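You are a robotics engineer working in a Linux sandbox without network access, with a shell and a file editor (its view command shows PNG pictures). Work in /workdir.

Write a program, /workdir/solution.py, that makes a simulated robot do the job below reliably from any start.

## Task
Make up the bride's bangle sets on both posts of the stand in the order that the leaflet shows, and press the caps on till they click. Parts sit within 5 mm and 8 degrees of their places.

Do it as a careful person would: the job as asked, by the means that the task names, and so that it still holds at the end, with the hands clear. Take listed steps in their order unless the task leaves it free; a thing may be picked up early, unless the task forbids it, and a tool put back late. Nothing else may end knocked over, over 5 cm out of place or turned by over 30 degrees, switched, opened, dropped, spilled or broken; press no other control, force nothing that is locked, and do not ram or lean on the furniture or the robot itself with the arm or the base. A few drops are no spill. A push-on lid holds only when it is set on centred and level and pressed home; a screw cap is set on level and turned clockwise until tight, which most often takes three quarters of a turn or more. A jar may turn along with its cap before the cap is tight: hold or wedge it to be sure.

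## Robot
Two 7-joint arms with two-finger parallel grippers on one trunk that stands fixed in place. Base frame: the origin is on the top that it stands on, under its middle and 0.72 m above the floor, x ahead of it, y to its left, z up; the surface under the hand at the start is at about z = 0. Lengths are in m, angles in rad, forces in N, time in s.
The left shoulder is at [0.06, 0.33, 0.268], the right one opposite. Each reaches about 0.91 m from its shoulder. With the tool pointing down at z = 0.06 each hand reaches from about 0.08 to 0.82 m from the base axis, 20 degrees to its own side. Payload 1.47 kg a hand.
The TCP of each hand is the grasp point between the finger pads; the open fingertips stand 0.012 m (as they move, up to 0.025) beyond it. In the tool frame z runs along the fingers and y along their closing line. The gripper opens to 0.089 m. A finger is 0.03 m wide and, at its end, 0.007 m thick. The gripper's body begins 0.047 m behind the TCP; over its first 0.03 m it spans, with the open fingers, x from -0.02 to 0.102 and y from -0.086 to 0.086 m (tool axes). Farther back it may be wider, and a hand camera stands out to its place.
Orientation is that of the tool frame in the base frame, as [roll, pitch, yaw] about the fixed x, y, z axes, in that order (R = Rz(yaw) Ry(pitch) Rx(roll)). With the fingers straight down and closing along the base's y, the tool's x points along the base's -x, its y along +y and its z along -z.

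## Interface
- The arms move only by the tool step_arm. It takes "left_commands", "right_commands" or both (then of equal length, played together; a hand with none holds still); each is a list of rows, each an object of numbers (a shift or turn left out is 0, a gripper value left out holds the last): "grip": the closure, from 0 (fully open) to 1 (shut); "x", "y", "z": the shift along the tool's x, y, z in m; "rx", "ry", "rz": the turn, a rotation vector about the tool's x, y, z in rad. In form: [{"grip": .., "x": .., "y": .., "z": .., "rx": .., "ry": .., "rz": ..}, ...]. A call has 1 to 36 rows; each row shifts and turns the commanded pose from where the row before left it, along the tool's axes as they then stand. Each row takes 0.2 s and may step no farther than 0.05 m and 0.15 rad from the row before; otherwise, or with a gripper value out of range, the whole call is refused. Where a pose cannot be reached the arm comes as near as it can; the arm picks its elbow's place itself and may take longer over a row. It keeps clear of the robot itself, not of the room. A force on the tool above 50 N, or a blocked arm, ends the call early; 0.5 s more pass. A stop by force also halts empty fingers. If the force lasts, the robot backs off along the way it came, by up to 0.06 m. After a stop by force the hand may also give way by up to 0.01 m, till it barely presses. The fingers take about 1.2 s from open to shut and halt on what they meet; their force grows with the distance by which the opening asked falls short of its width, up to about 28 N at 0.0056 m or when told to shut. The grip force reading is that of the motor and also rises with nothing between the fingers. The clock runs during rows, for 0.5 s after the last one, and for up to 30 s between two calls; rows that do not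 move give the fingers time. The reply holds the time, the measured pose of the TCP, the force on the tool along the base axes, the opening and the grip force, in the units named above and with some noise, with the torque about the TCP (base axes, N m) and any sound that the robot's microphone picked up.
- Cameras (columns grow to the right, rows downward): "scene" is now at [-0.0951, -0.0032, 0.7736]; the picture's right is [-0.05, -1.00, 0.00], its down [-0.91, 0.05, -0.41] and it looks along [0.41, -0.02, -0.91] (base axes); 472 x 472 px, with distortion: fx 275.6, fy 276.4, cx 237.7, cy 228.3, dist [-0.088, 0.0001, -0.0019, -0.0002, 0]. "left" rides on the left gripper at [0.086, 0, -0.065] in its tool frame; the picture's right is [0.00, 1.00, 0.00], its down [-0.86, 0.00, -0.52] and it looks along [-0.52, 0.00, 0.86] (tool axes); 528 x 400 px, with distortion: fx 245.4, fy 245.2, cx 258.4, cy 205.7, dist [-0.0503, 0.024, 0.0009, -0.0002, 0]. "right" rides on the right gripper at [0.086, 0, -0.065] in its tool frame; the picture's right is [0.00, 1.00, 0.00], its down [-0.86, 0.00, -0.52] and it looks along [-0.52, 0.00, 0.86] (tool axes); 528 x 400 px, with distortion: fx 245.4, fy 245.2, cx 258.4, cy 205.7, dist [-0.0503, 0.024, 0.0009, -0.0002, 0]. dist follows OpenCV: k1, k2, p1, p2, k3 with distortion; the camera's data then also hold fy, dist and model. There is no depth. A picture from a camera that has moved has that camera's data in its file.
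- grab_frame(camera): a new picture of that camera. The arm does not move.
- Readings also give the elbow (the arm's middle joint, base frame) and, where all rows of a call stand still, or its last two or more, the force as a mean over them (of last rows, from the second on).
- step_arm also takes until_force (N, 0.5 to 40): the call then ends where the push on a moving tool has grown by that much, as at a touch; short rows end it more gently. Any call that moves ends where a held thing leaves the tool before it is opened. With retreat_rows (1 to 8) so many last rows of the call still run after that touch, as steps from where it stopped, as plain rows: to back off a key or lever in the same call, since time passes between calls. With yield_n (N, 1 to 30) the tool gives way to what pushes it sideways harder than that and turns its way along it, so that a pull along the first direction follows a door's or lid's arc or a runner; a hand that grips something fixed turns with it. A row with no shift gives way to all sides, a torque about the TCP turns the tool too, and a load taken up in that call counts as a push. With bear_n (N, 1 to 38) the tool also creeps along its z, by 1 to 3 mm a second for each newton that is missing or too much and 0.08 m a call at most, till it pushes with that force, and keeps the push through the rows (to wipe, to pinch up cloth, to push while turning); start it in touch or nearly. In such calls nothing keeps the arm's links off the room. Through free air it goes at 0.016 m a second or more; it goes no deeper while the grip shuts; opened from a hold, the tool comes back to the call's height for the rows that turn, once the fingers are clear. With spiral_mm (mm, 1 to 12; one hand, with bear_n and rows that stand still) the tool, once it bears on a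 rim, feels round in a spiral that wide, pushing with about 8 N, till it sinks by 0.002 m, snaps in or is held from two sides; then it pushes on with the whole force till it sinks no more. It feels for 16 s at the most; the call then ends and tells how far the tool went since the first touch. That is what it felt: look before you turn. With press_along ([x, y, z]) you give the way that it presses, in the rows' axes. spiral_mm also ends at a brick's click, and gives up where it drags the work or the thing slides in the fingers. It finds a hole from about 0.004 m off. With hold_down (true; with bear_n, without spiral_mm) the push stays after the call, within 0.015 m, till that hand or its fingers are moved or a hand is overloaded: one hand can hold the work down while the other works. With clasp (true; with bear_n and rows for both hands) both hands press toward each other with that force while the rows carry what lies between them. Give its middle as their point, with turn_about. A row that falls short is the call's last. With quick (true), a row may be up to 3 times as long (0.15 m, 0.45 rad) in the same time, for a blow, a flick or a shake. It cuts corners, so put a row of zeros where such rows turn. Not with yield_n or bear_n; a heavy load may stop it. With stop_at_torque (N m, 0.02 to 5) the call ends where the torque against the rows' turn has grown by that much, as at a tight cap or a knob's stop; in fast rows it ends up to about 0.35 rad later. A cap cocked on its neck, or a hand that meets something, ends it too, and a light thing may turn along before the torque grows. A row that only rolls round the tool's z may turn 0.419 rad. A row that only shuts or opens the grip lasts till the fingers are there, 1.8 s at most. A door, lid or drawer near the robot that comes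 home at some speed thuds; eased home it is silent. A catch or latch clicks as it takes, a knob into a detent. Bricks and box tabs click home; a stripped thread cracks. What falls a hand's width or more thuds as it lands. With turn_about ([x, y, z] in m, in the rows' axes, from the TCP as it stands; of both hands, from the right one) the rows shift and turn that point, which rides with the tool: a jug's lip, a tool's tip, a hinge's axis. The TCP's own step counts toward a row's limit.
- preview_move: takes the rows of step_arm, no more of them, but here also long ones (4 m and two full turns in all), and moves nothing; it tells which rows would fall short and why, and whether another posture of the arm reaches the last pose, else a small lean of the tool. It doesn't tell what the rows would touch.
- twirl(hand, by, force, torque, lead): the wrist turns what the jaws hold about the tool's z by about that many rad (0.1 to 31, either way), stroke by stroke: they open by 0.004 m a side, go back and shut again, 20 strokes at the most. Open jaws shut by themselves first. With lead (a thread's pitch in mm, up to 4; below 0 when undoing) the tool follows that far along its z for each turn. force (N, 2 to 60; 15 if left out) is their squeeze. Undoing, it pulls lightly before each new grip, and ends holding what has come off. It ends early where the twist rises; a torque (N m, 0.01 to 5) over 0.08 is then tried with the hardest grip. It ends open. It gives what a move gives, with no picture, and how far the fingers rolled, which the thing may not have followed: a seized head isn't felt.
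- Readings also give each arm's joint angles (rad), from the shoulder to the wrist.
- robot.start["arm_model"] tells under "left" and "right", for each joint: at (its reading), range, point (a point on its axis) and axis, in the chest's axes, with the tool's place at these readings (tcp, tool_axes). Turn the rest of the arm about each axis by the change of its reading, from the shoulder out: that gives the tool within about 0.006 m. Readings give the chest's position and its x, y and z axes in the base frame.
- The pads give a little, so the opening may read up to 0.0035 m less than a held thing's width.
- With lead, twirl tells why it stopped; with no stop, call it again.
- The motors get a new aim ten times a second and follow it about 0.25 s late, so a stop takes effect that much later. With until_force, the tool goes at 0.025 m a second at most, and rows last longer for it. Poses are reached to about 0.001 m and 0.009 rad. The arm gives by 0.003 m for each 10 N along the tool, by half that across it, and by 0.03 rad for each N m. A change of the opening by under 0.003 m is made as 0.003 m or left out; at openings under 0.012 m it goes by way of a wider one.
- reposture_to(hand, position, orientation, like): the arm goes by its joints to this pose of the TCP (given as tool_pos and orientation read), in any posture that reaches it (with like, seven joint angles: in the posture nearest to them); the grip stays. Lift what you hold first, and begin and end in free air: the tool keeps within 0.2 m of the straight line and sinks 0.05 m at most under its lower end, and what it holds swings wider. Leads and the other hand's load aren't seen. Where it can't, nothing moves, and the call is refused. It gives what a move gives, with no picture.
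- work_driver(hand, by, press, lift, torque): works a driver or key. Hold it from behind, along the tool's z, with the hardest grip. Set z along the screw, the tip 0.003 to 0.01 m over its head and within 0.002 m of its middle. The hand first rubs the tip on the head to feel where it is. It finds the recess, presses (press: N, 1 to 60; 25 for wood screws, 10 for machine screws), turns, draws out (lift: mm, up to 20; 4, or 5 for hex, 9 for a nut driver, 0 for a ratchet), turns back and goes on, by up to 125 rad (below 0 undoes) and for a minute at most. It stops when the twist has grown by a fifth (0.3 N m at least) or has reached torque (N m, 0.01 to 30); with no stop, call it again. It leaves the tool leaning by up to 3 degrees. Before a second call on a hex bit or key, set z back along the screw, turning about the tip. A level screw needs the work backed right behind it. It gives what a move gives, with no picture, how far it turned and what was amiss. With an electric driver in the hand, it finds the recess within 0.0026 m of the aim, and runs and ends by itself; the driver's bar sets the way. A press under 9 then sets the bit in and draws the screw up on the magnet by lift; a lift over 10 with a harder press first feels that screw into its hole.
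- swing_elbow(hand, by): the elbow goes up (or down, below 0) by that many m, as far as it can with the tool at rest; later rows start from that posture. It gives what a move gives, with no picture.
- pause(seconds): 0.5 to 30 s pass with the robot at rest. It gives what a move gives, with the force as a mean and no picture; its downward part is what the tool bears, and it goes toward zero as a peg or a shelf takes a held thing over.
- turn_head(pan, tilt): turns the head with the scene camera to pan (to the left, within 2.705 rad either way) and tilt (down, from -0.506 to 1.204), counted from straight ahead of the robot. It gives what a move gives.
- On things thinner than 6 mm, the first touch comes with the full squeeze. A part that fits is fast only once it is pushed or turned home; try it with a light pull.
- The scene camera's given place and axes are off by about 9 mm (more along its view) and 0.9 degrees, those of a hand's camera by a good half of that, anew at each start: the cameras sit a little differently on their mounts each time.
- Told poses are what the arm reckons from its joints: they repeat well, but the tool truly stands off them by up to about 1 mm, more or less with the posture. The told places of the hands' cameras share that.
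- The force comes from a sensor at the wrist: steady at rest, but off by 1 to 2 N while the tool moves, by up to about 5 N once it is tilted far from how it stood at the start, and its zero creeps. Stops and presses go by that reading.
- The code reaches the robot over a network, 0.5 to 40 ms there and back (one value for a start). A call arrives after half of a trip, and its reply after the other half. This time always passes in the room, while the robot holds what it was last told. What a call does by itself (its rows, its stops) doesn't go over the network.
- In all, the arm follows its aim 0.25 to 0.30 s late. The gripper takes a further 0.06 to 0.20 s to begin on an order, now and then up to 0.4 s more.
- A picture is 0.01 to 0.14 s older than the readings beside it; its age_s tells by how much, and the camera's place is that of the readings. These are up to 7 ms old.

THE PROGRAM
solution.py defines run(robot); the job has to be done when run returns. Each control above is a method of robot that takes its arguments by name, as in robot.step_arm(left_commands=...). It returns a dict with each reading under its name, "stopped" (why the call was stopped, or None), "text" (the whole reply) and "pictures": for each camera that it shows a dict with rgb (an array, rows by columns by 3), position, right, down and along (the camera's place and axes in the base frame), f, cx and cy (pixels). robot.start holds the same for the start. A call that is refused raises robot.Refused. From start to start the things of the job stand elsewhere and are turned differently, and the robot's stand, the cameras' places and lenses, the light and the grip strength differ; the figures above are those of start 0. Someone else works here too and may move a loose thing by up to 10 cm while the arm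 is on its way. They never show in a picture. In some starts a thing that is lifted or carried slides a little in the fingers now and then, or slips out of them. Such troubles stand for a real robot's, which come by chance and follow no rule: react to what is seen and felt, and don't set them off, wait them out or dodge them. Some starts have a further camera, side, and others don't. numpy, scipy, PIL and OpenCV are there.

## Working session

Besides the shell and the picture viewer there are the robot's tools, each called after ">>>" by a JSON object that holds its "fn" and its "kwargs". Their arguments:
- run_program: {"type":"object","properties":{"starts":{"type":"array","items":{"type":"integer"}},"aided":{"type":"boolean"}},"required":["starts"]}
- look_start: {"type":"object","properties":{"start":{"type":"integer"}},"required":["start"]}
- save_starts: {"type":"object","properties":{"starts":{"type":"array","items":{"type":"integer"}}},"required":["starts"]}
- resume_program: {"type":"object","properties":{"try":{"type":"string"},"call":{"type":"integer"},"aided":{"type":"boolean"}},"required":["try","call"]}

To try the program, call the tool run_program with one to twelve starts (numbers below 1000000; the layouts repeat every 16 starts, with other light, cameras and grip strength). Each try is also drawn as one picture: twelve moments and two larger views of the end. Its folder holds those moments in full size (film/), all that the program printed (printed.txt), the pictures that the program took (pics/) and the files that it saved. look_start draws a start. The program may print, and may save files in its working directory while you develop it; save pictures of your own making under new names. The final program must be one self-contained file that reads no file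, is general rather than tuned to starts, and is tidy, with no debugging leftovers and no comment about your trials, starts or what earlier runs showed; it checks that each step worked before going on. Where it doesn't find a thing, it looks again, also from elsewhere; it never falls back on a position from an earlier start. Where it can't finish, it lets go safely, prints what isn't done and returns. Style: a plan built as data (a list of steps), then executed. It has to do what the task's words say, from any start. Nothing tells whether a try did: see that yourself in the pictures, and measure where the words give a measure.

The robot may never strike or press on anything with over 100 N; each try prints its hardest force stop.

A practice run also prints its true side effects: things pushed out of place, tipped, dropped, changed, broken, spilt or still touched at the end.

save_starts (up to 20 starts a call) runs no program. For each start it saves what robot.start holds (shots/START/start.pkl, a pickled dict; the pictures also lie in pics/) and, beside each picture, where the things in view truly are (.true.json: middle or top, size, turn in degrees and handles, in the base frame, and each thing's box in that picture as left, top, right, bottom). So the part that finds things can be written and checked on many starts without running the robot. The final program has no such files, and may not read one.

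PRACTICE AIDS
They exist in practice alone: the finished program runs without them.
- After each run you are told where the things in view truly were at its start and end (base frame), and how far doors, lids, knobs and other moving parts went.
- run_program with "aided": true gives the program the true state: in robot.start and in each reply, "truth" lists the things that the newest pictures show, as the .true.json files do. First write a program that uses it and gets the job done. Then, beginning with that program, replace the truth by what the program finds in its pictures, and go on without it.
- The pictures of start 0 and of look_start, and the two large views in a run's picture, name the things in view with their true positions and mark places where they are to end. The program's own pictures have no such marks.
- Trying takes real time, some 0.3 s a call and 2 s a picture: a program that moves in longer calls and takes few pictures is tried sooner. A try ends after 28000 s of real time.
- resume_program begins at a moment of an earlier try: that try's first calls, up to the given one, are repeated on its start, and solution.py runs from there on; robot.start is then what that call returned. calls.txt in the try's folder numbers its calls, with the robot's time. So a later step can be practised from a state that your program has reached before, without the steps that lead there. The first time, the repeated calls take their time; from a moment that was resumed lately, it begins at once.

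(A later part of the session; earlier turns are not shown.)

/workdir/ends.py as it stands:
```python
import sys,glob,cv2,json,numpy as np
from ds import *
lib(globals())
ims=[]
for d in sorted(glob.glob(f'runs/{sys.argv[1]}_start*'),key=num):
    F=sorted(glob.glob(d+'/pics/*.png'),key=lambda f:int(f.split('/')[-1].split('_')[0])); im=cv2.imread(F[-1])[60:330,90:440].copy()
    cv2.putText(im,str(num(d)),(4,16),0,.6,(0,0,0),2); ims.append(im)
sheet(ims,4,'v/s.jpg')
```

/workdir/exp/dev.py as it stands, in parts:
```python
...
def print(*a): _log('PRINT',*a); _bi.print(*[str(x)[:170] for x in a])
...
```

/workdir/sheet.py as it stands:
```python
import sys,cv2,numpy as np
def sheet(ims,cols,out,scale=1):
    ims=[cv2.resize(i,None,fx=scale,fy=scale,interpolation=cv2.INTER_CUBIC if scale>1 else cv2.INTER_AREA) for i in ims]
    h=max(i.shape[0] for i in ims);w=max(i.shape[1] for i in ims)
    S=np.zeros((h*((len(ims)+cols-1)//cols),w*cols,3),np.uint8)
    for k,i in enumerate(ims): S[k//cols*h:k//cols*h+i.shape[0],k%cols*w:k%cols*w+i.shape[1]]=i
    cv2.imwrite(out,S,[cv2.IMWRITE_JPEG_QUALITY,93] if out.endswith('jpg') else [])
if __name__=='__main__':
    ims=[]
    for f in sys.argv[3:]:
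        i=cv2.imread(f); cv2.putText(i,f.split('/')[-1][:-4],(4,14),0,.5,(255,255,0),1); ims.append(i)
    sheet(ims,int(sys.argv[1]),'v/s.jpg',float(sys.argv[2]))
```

>>> {"fn": "run_program", "kwargs": {"starts": [50009,51207,52815,54402,56004,57605,59206,60811,62413,64001,65610,67212]}}

```text
start 50009: the program ran to its end; ended at 407 s after 317 calls; force stops 0; side effects: none; picture: runs/036_start50009/film.png
truly, at the start (base frame, m): kara bangle middle [0.229, -0.317, 0.008], turned -50.0 degrees; kara bangle middle [0.171, -0.577, 0.008], turned 97.0 degrees; lac bangle middle [0.109, -0.846, 0.006], turned 32.0 degrees; lac bangle middle [0.34, -0.113, 0.006], turned 24.0 degrees; lac bangle middle [0.251, -0.678, 0.006], turned 168.0 degrees; lac bangle middle [0.106, -0.225, 0.006], turned 48.0 degrees; pearl bangle middle [0.06, -0.629, 0.006], turned 133.0 degrees; pearl bangle middle [0.355, -0.212, 0.006], turned 159.0 degrees; lac bangle middle [0.264, -0.956, 0.006], turned 166.0 degrees; lac bangle middle [0.141, -0.07, 0.006], turned 96.0 degrees; kara bangle middle [0.385, -0.402, 0.008], turned -80.0 degrees; kara bangle middle [0.409, -0.644, 0.008], turned -56.0 degrees; post cap middle [0.155, -0.457, 0.013], turned -42.0 degrees; post cap middle [0.341, -0.773, 0.013], turned 101.0 degrees; candle middle [0.385, 0.045, 0.039], turned 180.0 degrees; candle middle [0.445, 0.045, 0.039], turned 180.0 degrees
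truly, at the end (base frame, m): kara bangle middle [0.275, -0.456, 0.092], turned -95.0 degrees; kara bangle middle [0.276, -0.574, 0.028], turned -172.0 degrees; lac bangle middle [0.276, -0.573, 0.042], turned 47.0 degrees; lac bangle middle [0.275, -0.456, 0.042], turned -50.0 degrees; lac bangle middle [0.276, -0.572, 0.054], turned -163.0 degrees; lac bangle middle [0.275, -0.456, 0.054], turned 2.0 degrees; pearl bangle middle [0.275, -0.573, 0.066], turned -171.0 degrees; pearl bangle middle [0.276, -0.457, 0.066], turned 84.0 degrees; lac bangle middle [0.275, -0.573, 0.078], turned -179.0 degrees; lac bangle middle [0.276, -0.456, 0.078], turned 86.0 degrees; kara bangle middle [0.275, -0.457, 0.028], turned -123.0 degrees; kara bangle middle [0.275, -0.573, 0.092], turned -57.0 degrees; post cap middle [0.275, -0.573, 0.116], turned 168.0 degrees; post cap middle [0.275, -0.457, 0.116], turned 176.0 degrees; bridal bangle stand middle [0.275, -0.515, 0.057], turned -90.0 degrees; leaflet middle [0.613, -0.578, 0.133], turned -93.0 degrees
The leaflet shows, from the bottom up: gold, red, green, pearl, red, gold
Both bangle sets are made up.

start 51207: the program ran to its end; ended at 433 s after 325 calls; force stops 0; side effects: none; picture: runs/036_start51207/film.png
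truly, at the start (base frame, m): kara bangle middle [0.13, -0.632, 0.008], turned -48.0 degrees; kara bangle middle [0.265, -0.862, 0.008], turned -53.0 degrees; lac bangle middle [0.213, -0.983, 0.006], turned -49.0 degrees; lac bangle middle [0.206, -0.278, 0.006], turned -48.0 degrees; lac bangle middle [0.436, -0.84, 0.006], turned 55.0 degrees; lac bangle middle [0.275, -0.391, 0.006], turned 107.0 degrees; pearl bangle middle [0.409, -0.658, 0.006], turned -48.0 degrees; pearl bangle middle [0.447, -0.337, 0.006], turned -3.0 degrees; lac bangle middle [0.484, -0.991, 0.006], turned 134.0 degrees; lac bangle middle [0.318, -0.142, 0.006], turned 175.0 degrees; kara bangle middle [0.386, -0.486, 0.008], turned -168.0 degrees; kara bangle middle [0.043, -0.951, 0.008], turned -160.0 degrees; post cap middle [0.499, -0.246, 0.013], turned -50.0 degrees; post cap middle [0.134, -0.807, 0.013], turned 172.0 degrees; candle middle [0.385, -0.055, 0.039], turned 180.0 degrees; candle middle [0.445, -0.055, 0.039], turned 180.0 degrees
truly, at the end (base frame, m): kara bangle middle [0.274, -0.674, 0.028], turned 11.0 degrees; kara bangle middle [0.274, -0.674, 0.092], turned -12.0 degrees; lac bangle middle [0.274, -0.673, 0.042], turned -13.0 degrees; lac bangle middle [0.275, -0.557, 0.042], turned -121.0 degrees; lac bangle middle [0.275, -0.673, 0.054], turned 54.0 degrees; lac bangle middle [0.275, -0.557, 0.054], turned 33.0 degrees; pearl bangle middle [0.273, -0.674, 0.066], turned -38.0 degrees; pearl bangle middle [0.274, -0.557, 0.066], turned -77.0 degrees; lac bangle middle [0.274, -0.674, 0.078], turned -122.0 degrees; lac bangle middle [0.275, -0.558, 0.078], turned -170.0 degrees; kara bangle middle [0.275, -0.558, 0.028], turned 160.0 degrees; kara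 bangle middle [0.275, -0.557, 0.092], turned -116.0 degrees; post cap middle [0.275, -0.673, 0.116], turned -102.0 degrees; post cap middle [0.275, -0.557, 0.116], turned 173.0 degrees; bridal bangle stand middle [0.275, -0.615, 0.057], turned -90.0 degrees; leaflet middle [0.613, -0.607, 0.133], turned -94.0 degrees
The leaflet shows, from the bottom up: gold, red, green, pearl, red, gold
press a cap onto the right post: the fingers missed the cap part
Both bangle sets are made up.

start 52815: the program ran to its end; ended at 436 s after 333 calls; force stops 0; side effects: none; picture: runs/036_start52815/film.png
truly, at the start (base frame, m): kara bangle middle [0.281, -0.28, 0.008], turned 143.0 degrees; kara bangle middle [0.232, -0.756, 0.008], turned -108.0 degrees; lac bangle middle [0.388, -0.552, 0.006], turned -172.0 degrees; lac bangle middle [0.319, -0.159, 0.006], turned -141.0 degrees; lac bangle middle [0.373, -0.441, 0.006], turned -67.0 degrees; lac bangle middle [0.055, -0.105, 0.006], turned 135.0 degrees; pearl bangle middle [0.352, -0.674, 0.006], turned 160.0 degrees; pearl bangle middle [0.219, -0.136, 0.006], turned -87.0 degrees; lac bangle middle [0.122, -0.828, 0.006], turned -92.0 degrees; lac bangle middle [0.232, 0.005, 0.006], turned -74.0 degrees; kara bangle middle [0.04, -0.441, 0.008], turned 80.0 degrees; kara bangle middle [0.417, -0.844, 0.008], turned -161.0 degrees; post cap middle [0.067, -0.214, 0.013], turned 116.0 degrees; post cap middle [0.1, -0.612, 0.013], turned -8.0 degrees; candle middle [0.395, 0.095, 0.039], turned 180.0 degrees; candle middle [0.335, 0.095, 0.039], turned 180.0 degrees
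truly, at the end (base frame, m): kara bangle middle [0.226, -0.408, 0.028], turned 70.0 degrees; kara bangle middle [0.225, -0.523, 0.092], turned -34.0 degrees; lac bangle middle [0.225, -0.524, 0.042], turned -119.0 degrees; lac bangle middle [0.225, -0.408, 0.042], turned -166.0 degrees; lac bangle middle [0.225, -0.524, 0.054], turned -67.0 degrees; lac bangle middle [0.225, -0.406, 0.054], turned 150.0 degrees; pearl bangle middle [0.224, -0.523, 0.066], turned 171.0 degrees; pearl bangle middle [0.225, -0.407, 0.066], turned -142.0 degrees; lac bangle middle [0.226, -0.524, 0.078], turned -32.0 degrees; lac bangle middle [0.225, -0.407, 0.078], turned -29.0 degrees; kara bangle middle [0.226, -0.524, 0.028], turned 122.0 degrees; kara bangle middle [0.224, -0.407, 0.092], turned -75.0 degrees; post cap middle [0.225, -0.407, 0.116], turned 26.0 degrees; post cap middle [0.225, -0.523, 0.116], turned -10.0 degrees; bridal bangle stand middle [0.225, -0.465, 0.057], turned -90.0 degrees; leaflet middle [0.56, -0.399, 0.133], turned -95.0 degrees
The leaflet shows, from the bottom up: gold, red, green, pearl, red, gold
Both bangle sets are made up.

start 54402: the program ran to its end; ended at 475 s after 351 calls; force stops 0; side effects: none; picture: runs/036_start54402/film.png
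truly, at the start (base frame, m): kara bangle middle [0.247, 0.255, 0.008], turned -152.0 degrees; kara bangle middle [0.405, -0.007, 0.008], turned -113.0 degrees; lac bangle middle [0.341, -0.373, 0.006], turned 68.0 degrees; lac bangle middle [0.137, -0.002, 0.006], turned 118.0 degrees; lac bangle middle [0.239, 0.405, 0.006], turned 133.0 degrees; pearl bangle middle [0.14, -0.129, 0.006], turned 131.0 degrees; pearl bangle middle [0.429, 0.102, 0.006], turned 28.0 degrees; lac bangle middle [0.211, -0.324, 0.006], turned -64.0 degrees; lac bangle middle [0.049, 0.108, 0.006], turned -99.0 degrees; kara bangle middle [0.428, 0.206, 0.008], turned -156.0 degrees; kara bangle middle [0.331, -0.27, 0.008], turned 162.0 degrees; post cap middle [0.287, 0.151, 0.013], turned 170.0 degrees; post cap middle [0.414, -0.169, 0.013], turned 152.0 degrees; leaflet middle [0.612, -0.01, 0.133], turned -91.0 degrees; candle middle [0.385, 0.545, 0.039], turned 180.0 degrees; candle middle [0.445, 0.545, 0.039], turned 180.0 degrees
truly, at the end (base frame, m): kara bangle middle [0.275, 0.043, 0.028], turned -153.0 degrees; kara bangle middle [0.274, -0.074, 0.028], turned -115.0 degrees; lac bangle middle [0.276, 0.044, 0.078], turned 149.0 degrees; lac bangle middle [0.275, -0.073, 0.042], turned 136.0 degrees; lac bangle middle [0.275, -0.073, 0.054], turned 143.0 degrees; lac bangle middle [0.274, 0.043, 0.054], turned 103.0 degrees; pearl bangle middle [0.275, -0.073, 0.066], turned 116.0 degrees; pearl bangle middle [0.274, 0.042, 0.066], turned 29.0 degrees; lac bangle middle [0.275, -0.073, 0.078], turned -109.0 degrees; lac bangle middle [0.275, 0.042, 0.042], turned 30.0 degrees; kara bangle middle [0.275, 0.043, 0.092], turned 159.0 degrees; kara bangle middle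 [0.275, -0.074, 0.092], turned -153.0 degrees; post cap middle [0.275, 0.043, 0.116], turned 95.0 degrees; post cap middle [0.275, -0.073, 0.116], turned -165.0 degrees; bridal bangle stand middle [0.275, -0.015, 0.057], turned -90.0 degrees; leaflet middle [0.612, -0.01, 0.133], turned -91.0 degrees
The leaflet shows, from the bottom up: gold, red, green, pearl, red, gold
thread bangle 3 onto the right post: the green part does not go down
Both bangle sets are made up.

start 56004: the program ran to its end; ended at 448 s after 343 calls; force stops 0; side effects: none; picture: runs/036_start56004/film.png
truly, at the start (base frame, m): kara bangle middle [0.376, 0.196, 0.008], turned -178.0 degrees; kara bangle middle [0.252, -0.367, 0.008], turned -88.0 degrees; lac bangle middle [0.285, -0.506, 0.006], turned 90.0 degrees; lac bangle middle [0.442, -0.169, 0.006], turned 0.0 degrees; lac bangle middle [0.563, -0.35, 0.006], turned 5.0 degrees; lac bangle middle [0.216, 0.132, 0.006], turned 56.0 degrees; pearl bangle middle [0.412, 0.025, 0.006], turned -2.0 degrees; lac bangle middle [0.411, -0.323, 0.006], turned -43.0 degrees; lac bangle middle [0.344, 0.326, 0.006], turned -38.0 degrees; kara bangle middle [0.083, 0.147, 0.008], turned 27.0 degrees; kara bangle middle [0.088, -0.138, 0.008], turned -21.0 degrees; post cap middle [0.443, 0.114, 0.013], turned 84.0 degrees; post cap middle [0.418, -0.443, 0.013], turned 174.0 degrees; bridal bangle stand middle [0.275, -0.115, 0.057], turned -90.0 degrees; leaflet middle [0.616, -0.05, 0.133], turned -91.0 degrees; candle middle [0.385, 0.445, 0.039], turned 180.0 degrees
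truly, at the end (base frame, m): kara bangle middle [0.275, -0.058, 0.028], turned 167.0 degrees; kara bangle middle [0.275, -0.173, 0.092], turned -44.0 degrees; lac bangle middle [0.275, -0.172, 0.078], turned -165.0 degrees; lac bangle middle [0.274, -0.173, 0.042], turned -14.0 degrees; lac bangle middle [0.275, -0.056, 0.054], turned 109.0 degrees; lac bangle middle [0.275, -0.173, 0.054], turned 13.0 degrees; pearl bangle middle [0.274, -0.057, 0.066], turned -40.0 degrees; pearl bangle middle [0.276, -0.172, 0.066], turned -15.0 degrees; lac bangle middle [0.275, -0.057, 0.042], turned 0.0 degrees; lac bangle middle [0.274, -0.057, 0.078], turned -39.0 degrees; kara bangle middle [0.275, -0.057, 0.092], turned 75.0 degrees; kara bangle middle [0.275, -0.172, 0.028], turned -53.0 degrees; post cap middle [0.275, -0.057, 0.116], turned 66.0 degrees; post cap middle [0.275, -0.173, 0.116], turned -155.0 degrees; bridal bangle stand middle [0.275, -0.115, 0.057], turned -90.0 degrees; leaflet middle [0.616, -0.05, 0.133], turned -91.0 degrees
The leaflet shows, from the bottom up: gold, red, green, pearl, red, gold
Both bangle sets are made up.

start 57605: the program ran to its end; ended at 455 s after 341 calls; force stops 0; side effects: none; picture: runs/036_start57605/film.png
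truly, at the start (base frame, m): kara bangle middle [0.1, 0.097, 0.008], turned 82.0 degrees; kara bangle middle [0.453, -0.093, 0.008], turned 118.0 degrees; lac bangle middle [0.298, -0.414, 0.006], turned -165.0 degrees; lac bangle middle [0.33, 0.209, 0.006], turned -52.0 degrees; lac bangle middle [0.453, -0.37, 0.006], turned 102.0 degrees; lac bangle middle [0.449, 0.202, 0.006], turned -21.0 degrees; pearl bangle middle [0.298, -0.303, 0.006], turned 165.0 degrees; pearl bangle middle [0.361, 0.069, 0.006], turned 39.0 degrees; lac bangle middle [0.176, -0.194, 0.006], turned -3.0 degrees; lac bangle middle [0.171, 0.265, 0.006], turned -155.0 degrees; kara bangle middle [0.223, 0.068, 0.008], turned -17.0 degrees; kara bangle middle [0.255, -0.571, 0.008], turned -80.0 degrees; post cap middle [0.109, -0.092, 0.013], turned 179.0 degrees; post cap middle [0.187, -0.422, 0.013], turned -127.0 degrees; bridal bangle stand middle [0.275, -0.115, 0.057], turned -90.0 degrees; leaflet middle [0.613, -0.111, 0.133], turned -90.0 degrees
truly, at the end (base frame, m): kara bangle middle [0.275, -0.174, 0.092], turned 7.0 degrees; kara bangle middle [0.275, -0.173, 0.028], turned 77.0 degrees; lac bangle middle [0.276, -0.172, 0.078], turned -90.0 degrees; lac bangle middle [0.275, -0.057, 0.042], turned -83.0 degrees; lac bangle middle [0.275, -0.172, 0.054], turned 146.0 degrees; lac bangle middle [0.275, -0.056, 0.054], turned -36.0 degrees; pearl bangle middle [0.275, -0.173, 0.066], turned 165.0 degrees; pearl bangle middle [0.276, -0.057, 0.066], turned 25.0 degrees; lac bangle middle [0.275, -0.172, 0.042], turned -3.0 degrees; lac bangle middle [0.275, -0.056, 0.078], turned -110.0 degrees; kara bangle middle [0.275, -0.058, 0.028], turned -62.0 degrees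; kara bangle middle [0.275, -0.057, 0.092], turned 10.0 degrees; post cap middle [0.275, -0.173, 0.116], turned 179.0 degrees; post cap middle [0.275, -0.057, 0.116], turned -52.0 degrees; bridal bangle stand middle [0.275, -0.115, 0.057], turned -90.0 degrees; leaflet middle [0.613, -0.111, 0.133], turned -90.0 degrees
The leaflet shows, from the bottom up: gold, red, green, pearl, red, gold
Both bangle sets are made up.

start 59206: the program ran to its end; ended at 449 s after 346 calls; force stops 0; side effects: none; picture: runs/036_start59206/film.png
truly, at the start (base frame, m): kara bangle middle [0.235, 0.268, 0.008], turned 20.0 degrees; kara bangle middle [0.243, -0.301, 0.008], turned -14.0 degrees; lac bangle middle [0.428, -0.396, 0.006], turned -5.0 degrees; lac bangle middle [0.236, 0.172, 0.006], turned 68.0 degrees; lac bangle middle [0.344, -0.549, 0.006], turned -98.0 degrees; lac bangle middle [0.37, 0.212, 0.006], turned 156.0 degrees; pearl bangle middle [0.28, -0.398, 0.006], turned 48.0 degrees; pearl bangle middle [0.454, 0.092, 0.006], turned 93.0 degrees; lac bangle middle [0.272, 0.057, 0.006], turned 51.0 degrees; kara bangle middle [0.127, 0.084, 0.008], turned 41.0 degrees; kara bangle middle [0.144, -0.138, 0.008], turned 57.0 degrees; post cap middle [0.418, -0.183, 0.013], turned 115.0 degrees; post cap middle [0.445, -0.282, 0.013], turned 64.0 degrees; leaflet middle [0.62, -0.148, 0.133], turned -90.0 degrees; bridal bangle stand middle [0.275, -0.115, 0.057], turned -90.0 degrees; candle middle [0.445, 0.445, 0.039], turned 180.0 degrees
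truly, at the end (base frame, m): kara bangle middle [0.274, -0.057, 0.092], turned 35.0 degrees; kara bangle middle [0.275, -0.173, 0.028], turned 11.0 degrees; lac bangle middle [0.275, -0.173, 0.078], turned 6.0 degrees; lac bangle middle [0.276, -0.056, 0.042], turned 38.0 degrees; lac bangle middle [0.275, -0.173, 0.054], turned -22.0 degrees; lac bangle middle [0.275, -0.057, 0.054], turned 141.0 degrees; pearl bangle middle [0.275, -0.174, 0.066], turned 83.0 degrees; pearl bangle middle [0.276, -0.057, 0.066], turned 114.0 degrees; lac bangle middle [0.275, -0.057, 0.078], turned 141.0 degrees; lac bangle middle [0.275, -0.174, 0.042], turned 7.0 degrees; kara bangle middle [0.275, -0.172, 0.092], turned -33.0 degrees; kara bangle middle [0.275, -0.057, 0.028], turned 30.0 degrees; post cap middle [0.275, -0.173, 0.116], turned 101.0 degrees; post cap middle [0.275, -0.057, 0.116], turned 139.0 degrees; bridal bangle stand middle [0.275, -0.115, 0.057], turned -90.0 degrees; leaflet middle [0.62, -0.148, 0.133], turned -90.0 degrees
The leaflet shows, from the bottom up: gold, red, green, pearl, red, gold
Both bangle sets are made up.

start 60811: the program ran to its end; ended at 773 s after 574 calls; force stops 0; side effects: none; picture: runs/036_start60811/film.png
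truly, at the start (base frame, m): kara bangle middle [0.076, 0.159, 0.008], turned 95.0 degrees; kara bangle middle [0.55, -0.195, 0.008], turned 126.0 degrees; lac bangle middle [0.164, -0.033, 0.006], turned 27.0 degrees; lac bangle middle [0.425, 0.482, 0.006], turned -176.0 degrees; lac bangle middle [0.233, -0.352, 0.006], turned 31.0 degrees; lac bangle middle [0.204, 0.267, 0.006], turned 141.0 degrees; pearl bangle middle [0.018, -0.105, 0.006], turned -30.0 degrees; pearl bangle middle [0.392, 0.091, 0.006], turned -115.0 degrees; lac bangle middle [0.321, -0.212, 0.006], turned -85.0 degrees; kara bangle middle [0.397, 0.381, 0.008], turned -23.0 degrees; kara bangle middle [0.172, 0.085, 0.008], turned -103.0 degrees; post cap middle [0.411, 0.215, 0.013], turned 86.0 degrees; post cap middle [0.309, -0.088, 0.013], turned -82.0 degrees; bridal bangle stand middle [0.275, 0.085, 0.057], turned -90.0 degrees; leaflet middle [0.616, 0.131, 0.133], turned -93.0 degrees; candle middle [0.385, 0.645, 0.039], turned 180.0 degrees
truly, at the end (base frame, m): kara bangle middle [0.274, 0.142, 0.028], turned 127.0 degrees; kara bangle middle [0.275, 0.027, 0.092], turned -159.0 degrees; lac bangle middle [0.274, 0.027, 0.042], turned 59.0 degrees; lac bangle middle [0.275, 0.026, 0.078], turned 124.0 degrees; lac bangle middle [0.276, 0.142, 0.054], turned -29.0 degrees; lac bangle middle [0.274, 0.027, 0.054], turned 157.0 degrees; pearl bangle middle [0.275, 0.143, 0.066], turned -165.0 degrees; pearl bangle middle [0.275, 0.027, 0.066], turned -70.0 degrees; lac bangle middle [0.275, 0.142, 0.042], turned -25.0 degrees; lac bangle middle [0.275, 0.143, 0.078], turned -31.0 degrees; kara bangle middle [0.275, 0.143, 0.092], turned -59.0 degrees; kara bangle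 middle [0.275, 0.026, 0.028], turned -153.0 degrees; post cap middle [0.275, 0.027, 0.116], turned 101.0 degrees; post cap middle [0.287, -0.056, 0.022], turned -64.0 degrees; bridal bangle stand middle [0.275, 0.085, 0.057], turned -90.0 degrees; leaflet middle [0.616, 0.131, 0.133], turned -93.0 degrees
The leaflet shows, from the bottom up: gold, red, green, pearl, red, gold
thread bangle 4 onto the left post: no clear route for the left arm
press a cap onto the right post: stopped (right hand): the held thing left the tool; the commanded pose is now the measured one
press a cap onto the right post: the cap part has left the fingers
press a cap onto the left post: the cap part is not where it was seen
press a cap onto the left post: the cap part is not where it was seen
press a cap onto the left post: the cap part is not where it was seen
press a cap onto the left post: the cap part is not where it was seen
press a cap onto the left post: the cap part is not where it was seen
press a cap onto the left post: the cap part is not where it was seen
press a cap onto the left post: the cap part is not where it was seen
press a cap onto the left post: the cap part is not where it was seen
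press a cap onto the left post: the cap part is not where it was seen
press a cap onto the left post: the cap part is not where it was seen
Not done: press a cap onto the left post

start 62413: the program ran to its end; ended at 468 s after 348 calls; force stops 0; side effects: none; picture: runs/036_start62413/film.png
truly, at the start (base frame, m): kara bangle middle [0.12, -0.07, 0.008], turned -62.0 degrees; kara bangle middle [0.242, -0.262, 0.008], turned 124.0 degrees; lac bangle middle [0.444, -0.163, 0.006], turned -20.0 degrees; lac bangle middle [0.438, 0.256, 0.006], turned -107.0 degrees; lac bangle middle [0.456, -0.272, 0.006], turned -41.0 degrees; lac bangle middle [0.25, 0.155, 0.006], turned 53.0 degrees; pearl bangle middle [0.25, -0.419, 0.006], turned 6.0 degrees; pearl bangle middle [0.138, 0.154, 0.006], turned -161.0 degrees; lac bangle middle [0.133, -0.437, 0.006], turned -60.0 degrees; lac bangle middle [0.317, 0.294, 0.006], turned -75.0 degrees; kara bangle middle [0.202, 0.325, 0.008], turned 145.0 degrees; kara bangle middle [0.404, -0.04, 0.008], turned -150.0 degrees; post cap middle [0.121, 0.035, 0.013], turned -127.0 degrees; post cap middle [0.535, -0.379, 0.013], turned 17.0 degrees; leaflet middle [0.626, 0.021, 0.133], turned -89.0 degrees; bridal bangle stand middle [0.275, -0.015, 0.057], turned -90.0 degrees
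truly, at the end (base frame, m): kara bangle middle [0.274, 0.043, 0.028], turned -42.0 degrees; kara bangle middle [0.275, -0.072, 0.092], turned 124.0 degrees; lac bangle middle [0.275, -0.073, 0.042], turned -36.0 degrees; lac bangle middle [0.276, -0.073, 0.078], turned -120.0 degrees; lac bangle middle [0.275, 0.044, 0.054], turned 3.0 degrees; lac bangle middle [0.275, -0.073, 0.054], turned -37.0 degrees; pearl bangle middle [0.276, 0.042, 0.066], turned 30.0 degrees; pearl bangle middle [0.275, -0.073, 0.066], turned -162.0 degrees; lac bangle middle [0.275, 0.043, 0.078], turned 14.0 degrees; lac bangle middle [0.274, 0.044, 0.042], turned -90.0 degrees; kara bangle middle [0.274, 0.043, 0.092], turned 176.0 degrees; kara bangle middle [0.275, -0.072, 0.028], turned 165.0 degrees; post cap middle [0.275, -0.073, 0.116], turned -127.0 degrees; post cap middle [0.275, 0.043, 0.116], turned 47.0 degrees; bridal bangle stand middle [0.275, -0.015, 0.057], turned -90.0 degrees; leaflet middle [0.626, 0.021, 0.133], turned -89.0 degrees
The leaflet shows, from the bottom up: gold, red, green, pearl, red, gold
Both bangle sets are made up.

start 64001: the program ran to its end; ended at 475 s after 367 calls; force stops 0; side effects: none; picture: runs/036_start64001/film.png
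truly, at the start (base frame, m): kara bangle middle [0.171, 0.175, 0.008], turned 142.0 degrees; kara bangle middle [0.247, -0.182, 0.008], turned -58.0 degrees; lac bangle middle [0.521, -0.232, 0.006], turned 7.0 degrees; lac bangle middle [0.311, 0.293, 0.006], turned 108.0 degrees; lac bangle middle [0.413, -0.076, 0.006], turned 118.0 degrees; lac bangle middle [0.334, 0.452, 0.006], turned -20.0 degrees; pearl bangle middle [0.316, -0.386, 0.006], turned 167.0 degrees; pearl bangle middle [0.423, 0.153, 0.006], turned 168.0 degrees; lac bangle middle [0.214, -0.33, 0.006], turned -32.0 degrees; lac bangle middle [0.005, 0.216, 0.006], turned -90.0 degrees; kara bangle middle [0.409, 0.304, 0.008], turned -78.0 degrees; kara bangle middle [0.102, -0.076, 0.008], turned 47.0 degrees; post cap middle [0.416, 0.024, 0.013], turned 107.0 degrees; post cap middle [0.367, -0.181, 0.013], turned 150.0 degrees; bridal bangle stand middle [0.275, -0.015, 0.057], turned -90.0 degrees; leaflet middle [0.6, 0.073, 0.133], turned -85.0 degrees
truly, at the end (base frame, m): kara bangle middle [0.275, 0.043, 0.028], turned 154.0 degrees; kara bangle middle [0.275, -0.073, 0.028], turned -27.0 degrees; lac bangle middle [0.276, -0.073, 0.078], turned 98.0 degrees; lac bangle middle [0.275, 0.043, 0.042], turned 78.0 degrees; lac bangle middle [0.275, -0.073, 0.054], turned 132.0 degrees; lac bangle middle [0.275, 0.043, 0.054], turned -50.0 degrees; pearl bangle middle [0.275, 0.042, 0.066], turned -149.0 degrees; pearl bangle middle [0.275, -0.074, 0.066], turned 168.0 degrees; lac bangle middle [0.275, -0.073, 0.042], turned -59.0 degrees; lac bangle middle [0.275, 0.043, 0.078], turned 0.0 degrees; kara bangle middle [0.275, 0.044, 0.092], turned -152.0 degrees; kara bangle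 middle [0.276, -0.073, 0.092], turned 61.0 degrees; post cap middle [0.275, 0.043, 0.116], turned 78.0 degrees; post cap middle [0.275, -0.073, 0.116], turned 165.0 degrees; bridal bangle stand middle [0.275, -0.015, 0.057], turned -90.0 degrees; leaflet middle [0.6, 0.073, 0.133], turned -85.0 degrees
The leaflet shows, from the bottom up: gold, red, green, pearl, red, gold
Both bangle sets are made up.

start 65610: the program ran to its end; ended at 444 s after 350 calls; force stops 0; side effects: none; picture: runs/036_start65610/film.png
truly, at the start (base frame, m): kara bangle middle [0.05, 0.134, 0.008], turned 80.0 degrees; kara bangle middle [0.178, -0.12, 0.008], turned -30.0 degrees; lac bangle middle [0.292, -0.132, 0.006], turned -115.0 degrees; lac bangle middle [0.323, 0.351, 0.006], turned -62.0 degrees; lac bangle middle [0.27, -0.36, 0.006], turned 117.0 degrees; lac bangle middle [0.443, 0.49, 0.006], turned 50.0 degrees; pearl bangle middle [0.415, -0.11, 0.006], turned 128.0 degrees; pearl bangle middle [0.388, 0.234, 0.006], turned 46.0 degrees; lac bangle middle [0.402, -0.01, 0.006], turned 166.0 degrees; lac bangle middle [0.079, 0.497, 0.006], turned -112.0 degrees; kara bangle middle [0.393, 0.096, 0.008], turned 137.0 degrees; kara bangle middle [0.296, -0.229, 0.008], turned -70.0 degrees; post cap middle [0.152, 0.06, 0.013], turned 102.0 degrees; post cap middle [0.056, -0.203, 0.013], turned 44.0 degrees; leaflet middle [0.631, 0.036, 0.133], turned -90.0 degrees; bridal bangle stand middle [0.275, 0.085, 0.057], turned -90.0 degrees
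truly, at the end (base frame, m): kara bangle middle [0.277, 0.143, 0.028], turned -160.0 degrees; kara bangle middle [0.275, 0.027, 0.092], turned 15.0 degrees; lac bangle middle [0.276, 0.027, 0.078], turned -100.0 degrees; lac bangle middle [0.275, 0.143, 0.042], turned -106.0 degrees; lac bangle middle [0.276, 0.027, 0.054], turned 178.0 degrees; lac bangle middle [0.276, 0.144, 0.054], turned -25.0 degrees; pearl bangle middle [0.277, 0.027, 0.066], turned 143.0 degrees; pearl bangle middle [0.276, 0.143, 0.066], turned 31.0 degrees; lac bangle middle [0.277, 0.026, 0.042], turned -179.0 degrees; lac bangle middle [0.275, 0.143, 0.078], turned 174.0 degrees; kara bangle middle [0.275, 0.027, 0.028], turned -177.0 degrees; kara bangle middle [0.276, 0.142, 0.092], turned -55.0 degrees; post cap middle [0.275, 0.027, 0.116], turned 57.0 degrees; post cap middle [0.275, 0.143, 0.116], turned 34.0 degrees; bridal bangle stand middle [0.275, 0.085, 0.057], turned -90.0 degrees; leaflet middle [0.631, 0.036, 0.133], turned -90.0 degrees
The leaflet shows, from the bottom up: gold, red, green, pearl, red, gold
Both bangle sets are made up.

start 67212: the program ran to its end; ended at 474 s after 352 calls; force stops 0; side effects: none; picture: runs/036_start67212/film.png
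truly, at the start (base frame, m): kara bangle middle [0.018, 0.196, 0.008], turned 144.0 degrees; kara bangle middle [0.252, -0.282, 0.008], turned -158.0 degrees; lac bangle middle [0.386, -0.274, 0.006], turned -156.0 degrees; lac bangle middle [0.401, -0.127, 0.006], turned 146.0 degrees; lac bangle middle [0.428, -0.395, 0.006], turned 175.0 degrees; lac bangle middle [0.367, 0.24, 0.006], turned 142.0 degrees; pearl bangle middle [0.11, 0.004, 0.006], turned 31.0 degrees; lac bangle middle [0.059, -0.439, 0.006], turned 151.0 degrees; lac bangle middle [0.161, 0.093, 0.006], turned 89.0 degrees; kara bangle middle [0.254, 0.162, 0.008], turned -91.0 degrees; kara bangle middle [0.223, -0.393, 0.008], turned -108.0 degrees; post cap middle [0.395, 0.144, 0.013], turned 12.0 degrees; post cap middle [0.405, -0.531, 0.013], turned 3.0 degrees; leaflet middle [0.6, -0.122, 0.133], turned -90.0 degrees; bridal bangle stand middle [0.275, -0.115, 0.057], turned -90.0 degrees
truly, at the end (base frame, m): kara bangle middle [0.275, -0.058, 0.092], turned -111.0 degrees; kara bangle middle [0.274, -0.173, 0.028], turned -130.0 degrees; lac bangle middle [0.275, -0.173, 0.078], turned -141.0 degrees; lac bangle middle [0.275, -0.173, 0.042], turned 115.0 degrees; lac bangle middle [0.275, -0.172, 0.054], turned -125.0 degrees; lac bangle middle [0.275, -0.057, 0.054], turned 128.0 degrees; pearl bangle middle [0.276, -0.057, 0.066], turned 69.0 degrees; pearl bangle middle [0.274, -0.173, 0.066], turned -13.0 degrees; lac bangle middle [0.276, -0.058, 0.078], turned -74.0 degrees; lac bangle middle [0.275, -0.056, 0.042], turned 105.0 degrees; kara bangle middle [0.275, -0.056, 0.028], turned -102.0 degrees; kara bangle middle [0.275, -0.173, 0.092], turned -167.0 degrees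; post cap middle [0.275, -0.173, 0.116], turned -2.0 degrees; post cap middle [0.275, -0.057, 0.116], turned 63.0 degrees; bridal bangle stand middle [0.275, -0.115, 0.057], turned -90.0 degrees; leaflet middle [0.6, -0.122, 0.133], turned -90.0 degrees
The leaflet shows, from the bottom up: gold, red, green, pearl, red, gold
Both bangle sets are made up.
```

```bash
cd /workdir && python3 - <<'E'
from ds import *
F=sorted(glob.glob('runs/036_start60811/pics/*.png'),key=lambda f:int(f.split('/')[-1].split('_')[0]))
print(len(F),[f.split('/')[-1] for f in F[-70:]])
ims=[]
for f in F[-12:]:
    im=cv2.imread(f); cv2.putText(im,f.split('/')[-1],(4,16),0,.6,(0,0,0),2); ims.append(im)
sheet(ims,3,'v/a.jpg')
E
python3 ends.py 036
```

```text
129 ['350_left.png', '355_right.png', '366_left.png', '370_right.png', '374_left.png', '379_right.png', '384_right.png', '391_right.png', '403_right.png', '406_right.png', '409_left.png', '412_right.png', '415_left.png', '420_left.png', '423_right.png', '427_left.png', '430_left.png', '433_right.png', '439_left.png', '442_right.png', '445_left.png', '448_left.png', '451_right.png', '455_left.png', '459_left.png', '463_left.png', '467_left.png', '471_right.png', '474_left.png', '477_right.png', '481_left.png', '486_right.png', '489_left.png', '492_left.png', '497_left.png', '501_right.png', '504_left.png', '507_left.png', '513_left.png', '517_right.png', '520_left.png', '523_right.png', '527_left.png', '531_right.png', '534_left.png', '537_right.png', '540_left.png', '545_left.png', '548_right.png', '552_left.png', '555_left.png', '558_right.png', '563_left.png', '567_right.png', '570_left.png', '573_left.png', '576_right.png', '580_left.png', '583_left.png', '587_left.png', '590_left.png', '595_left.png', '599_right.png', '602_left.png',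 '605_left.png', '610_left.png', '614_right.png', '617_left.png', '620_left.png', '625_left.png']
```

View /workdir/v/a.jpg

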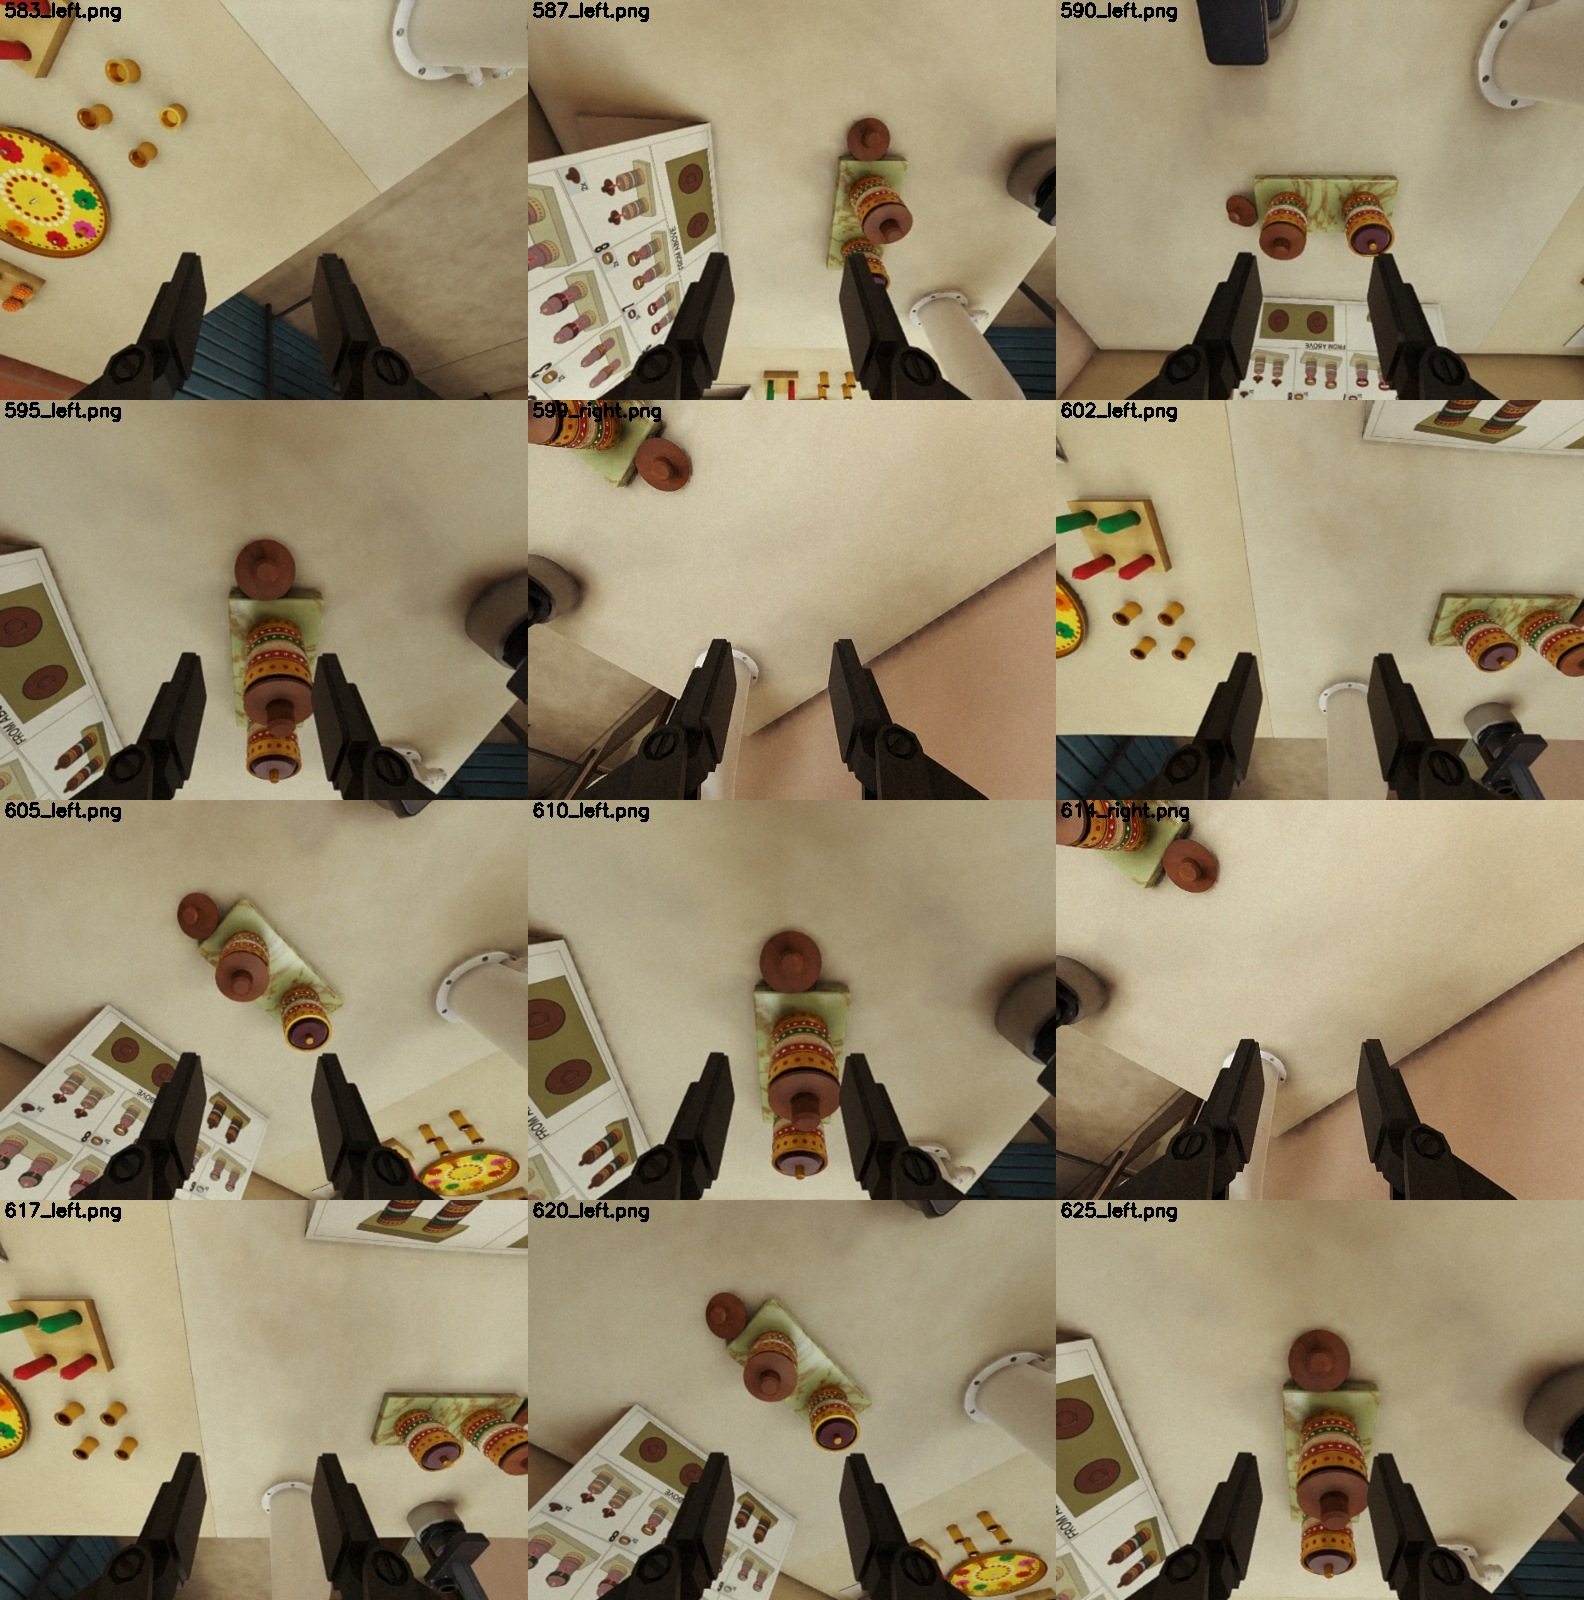

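View /workdir/v/s.jpg

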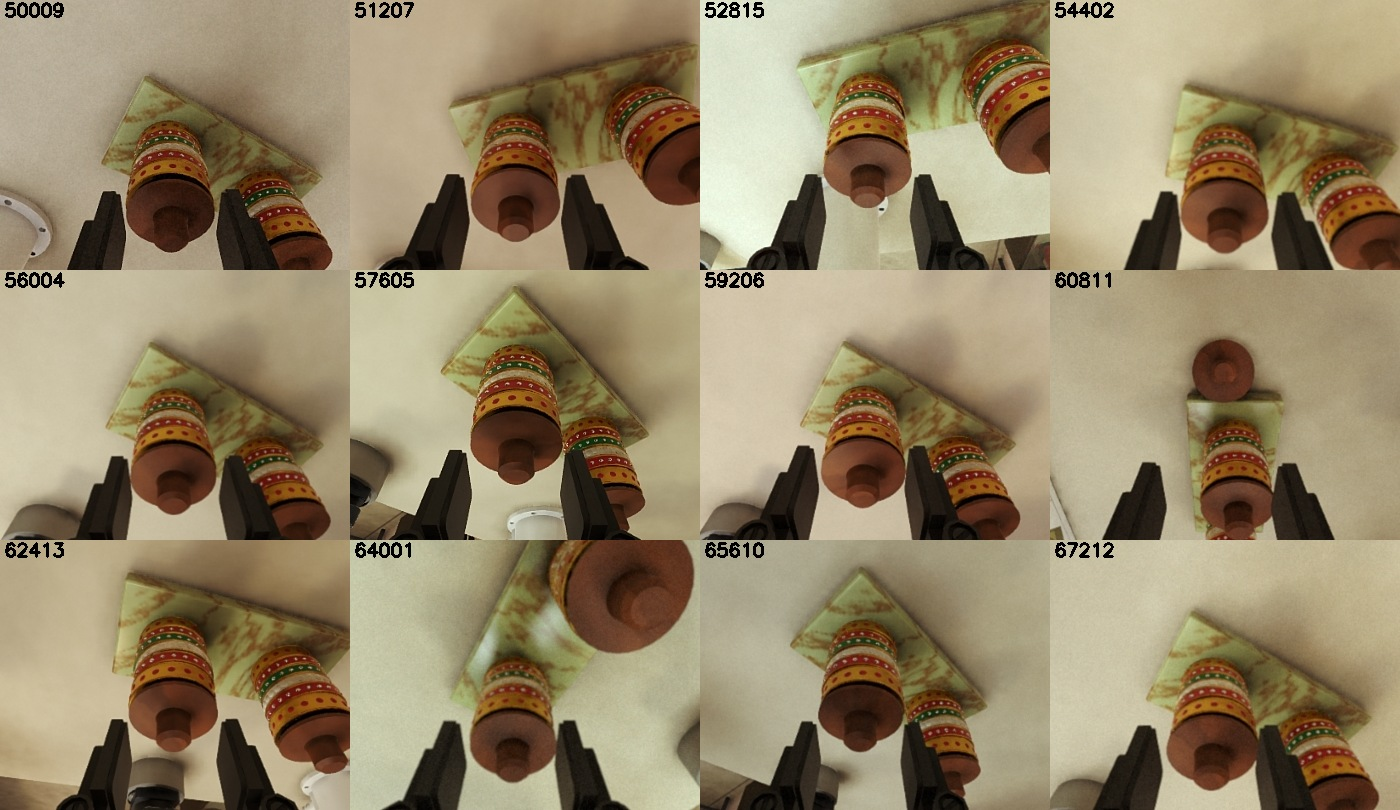

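```bash
cd /workdir && ls runs/036_start60811/pics | head -30 | tr '\n' ' '; cat runs/036_start60811/pics/384_right.json | head -c 900; python3 - <<'E'
from ds import *
F=sorted(glob.glob('runs/036_start60811/pics/*.png'),key=lambda f:int(f.split('/')[-1].split('_')[0]))
ims=[]
for f in F[-78:-62]:
    im=cv2.resize(cv2.imread(f),None,fx=.7,fy=.7); cv2.putText(im,f.split('/')[-1],(4,16),0,.6,(0,0,0),2); ims.append(im)
sheet(ims,4,'v/a.jpg')
E
```

```text
000_left.json 000_left.png 000_right.json 000_right.png 000_scene.json 000_scene.png 001_left.json 001_left.png 002_right.json 002_right.png 005_right.json 005_right.png 009_right.json 009_right.png 012_right.json 012_right.png 016_right.json 016_right.png 020_right.json 020_right.png 023_right.json 023_right.png 028_left.json 028_left.png 032_left.json 032_left.png 035_left.json 035_left.png 039_left.json 039_left.png {"position": [0.4713, 0.2768, 0.2428], "right": [0.7088, -0.7054, 0.0047], "down": [-0.6055, -0.6049, 0.5173], "along": [-0.3621, -0.3694, -0.8558], "f": 245.4, "cx": 258.4, "cy": 205.7, "fy": 245.2, "dist": [-0.0503, 0.024, 0.0009, -0.0002, 0], "model": "radial", "age_s": 0.108}
```

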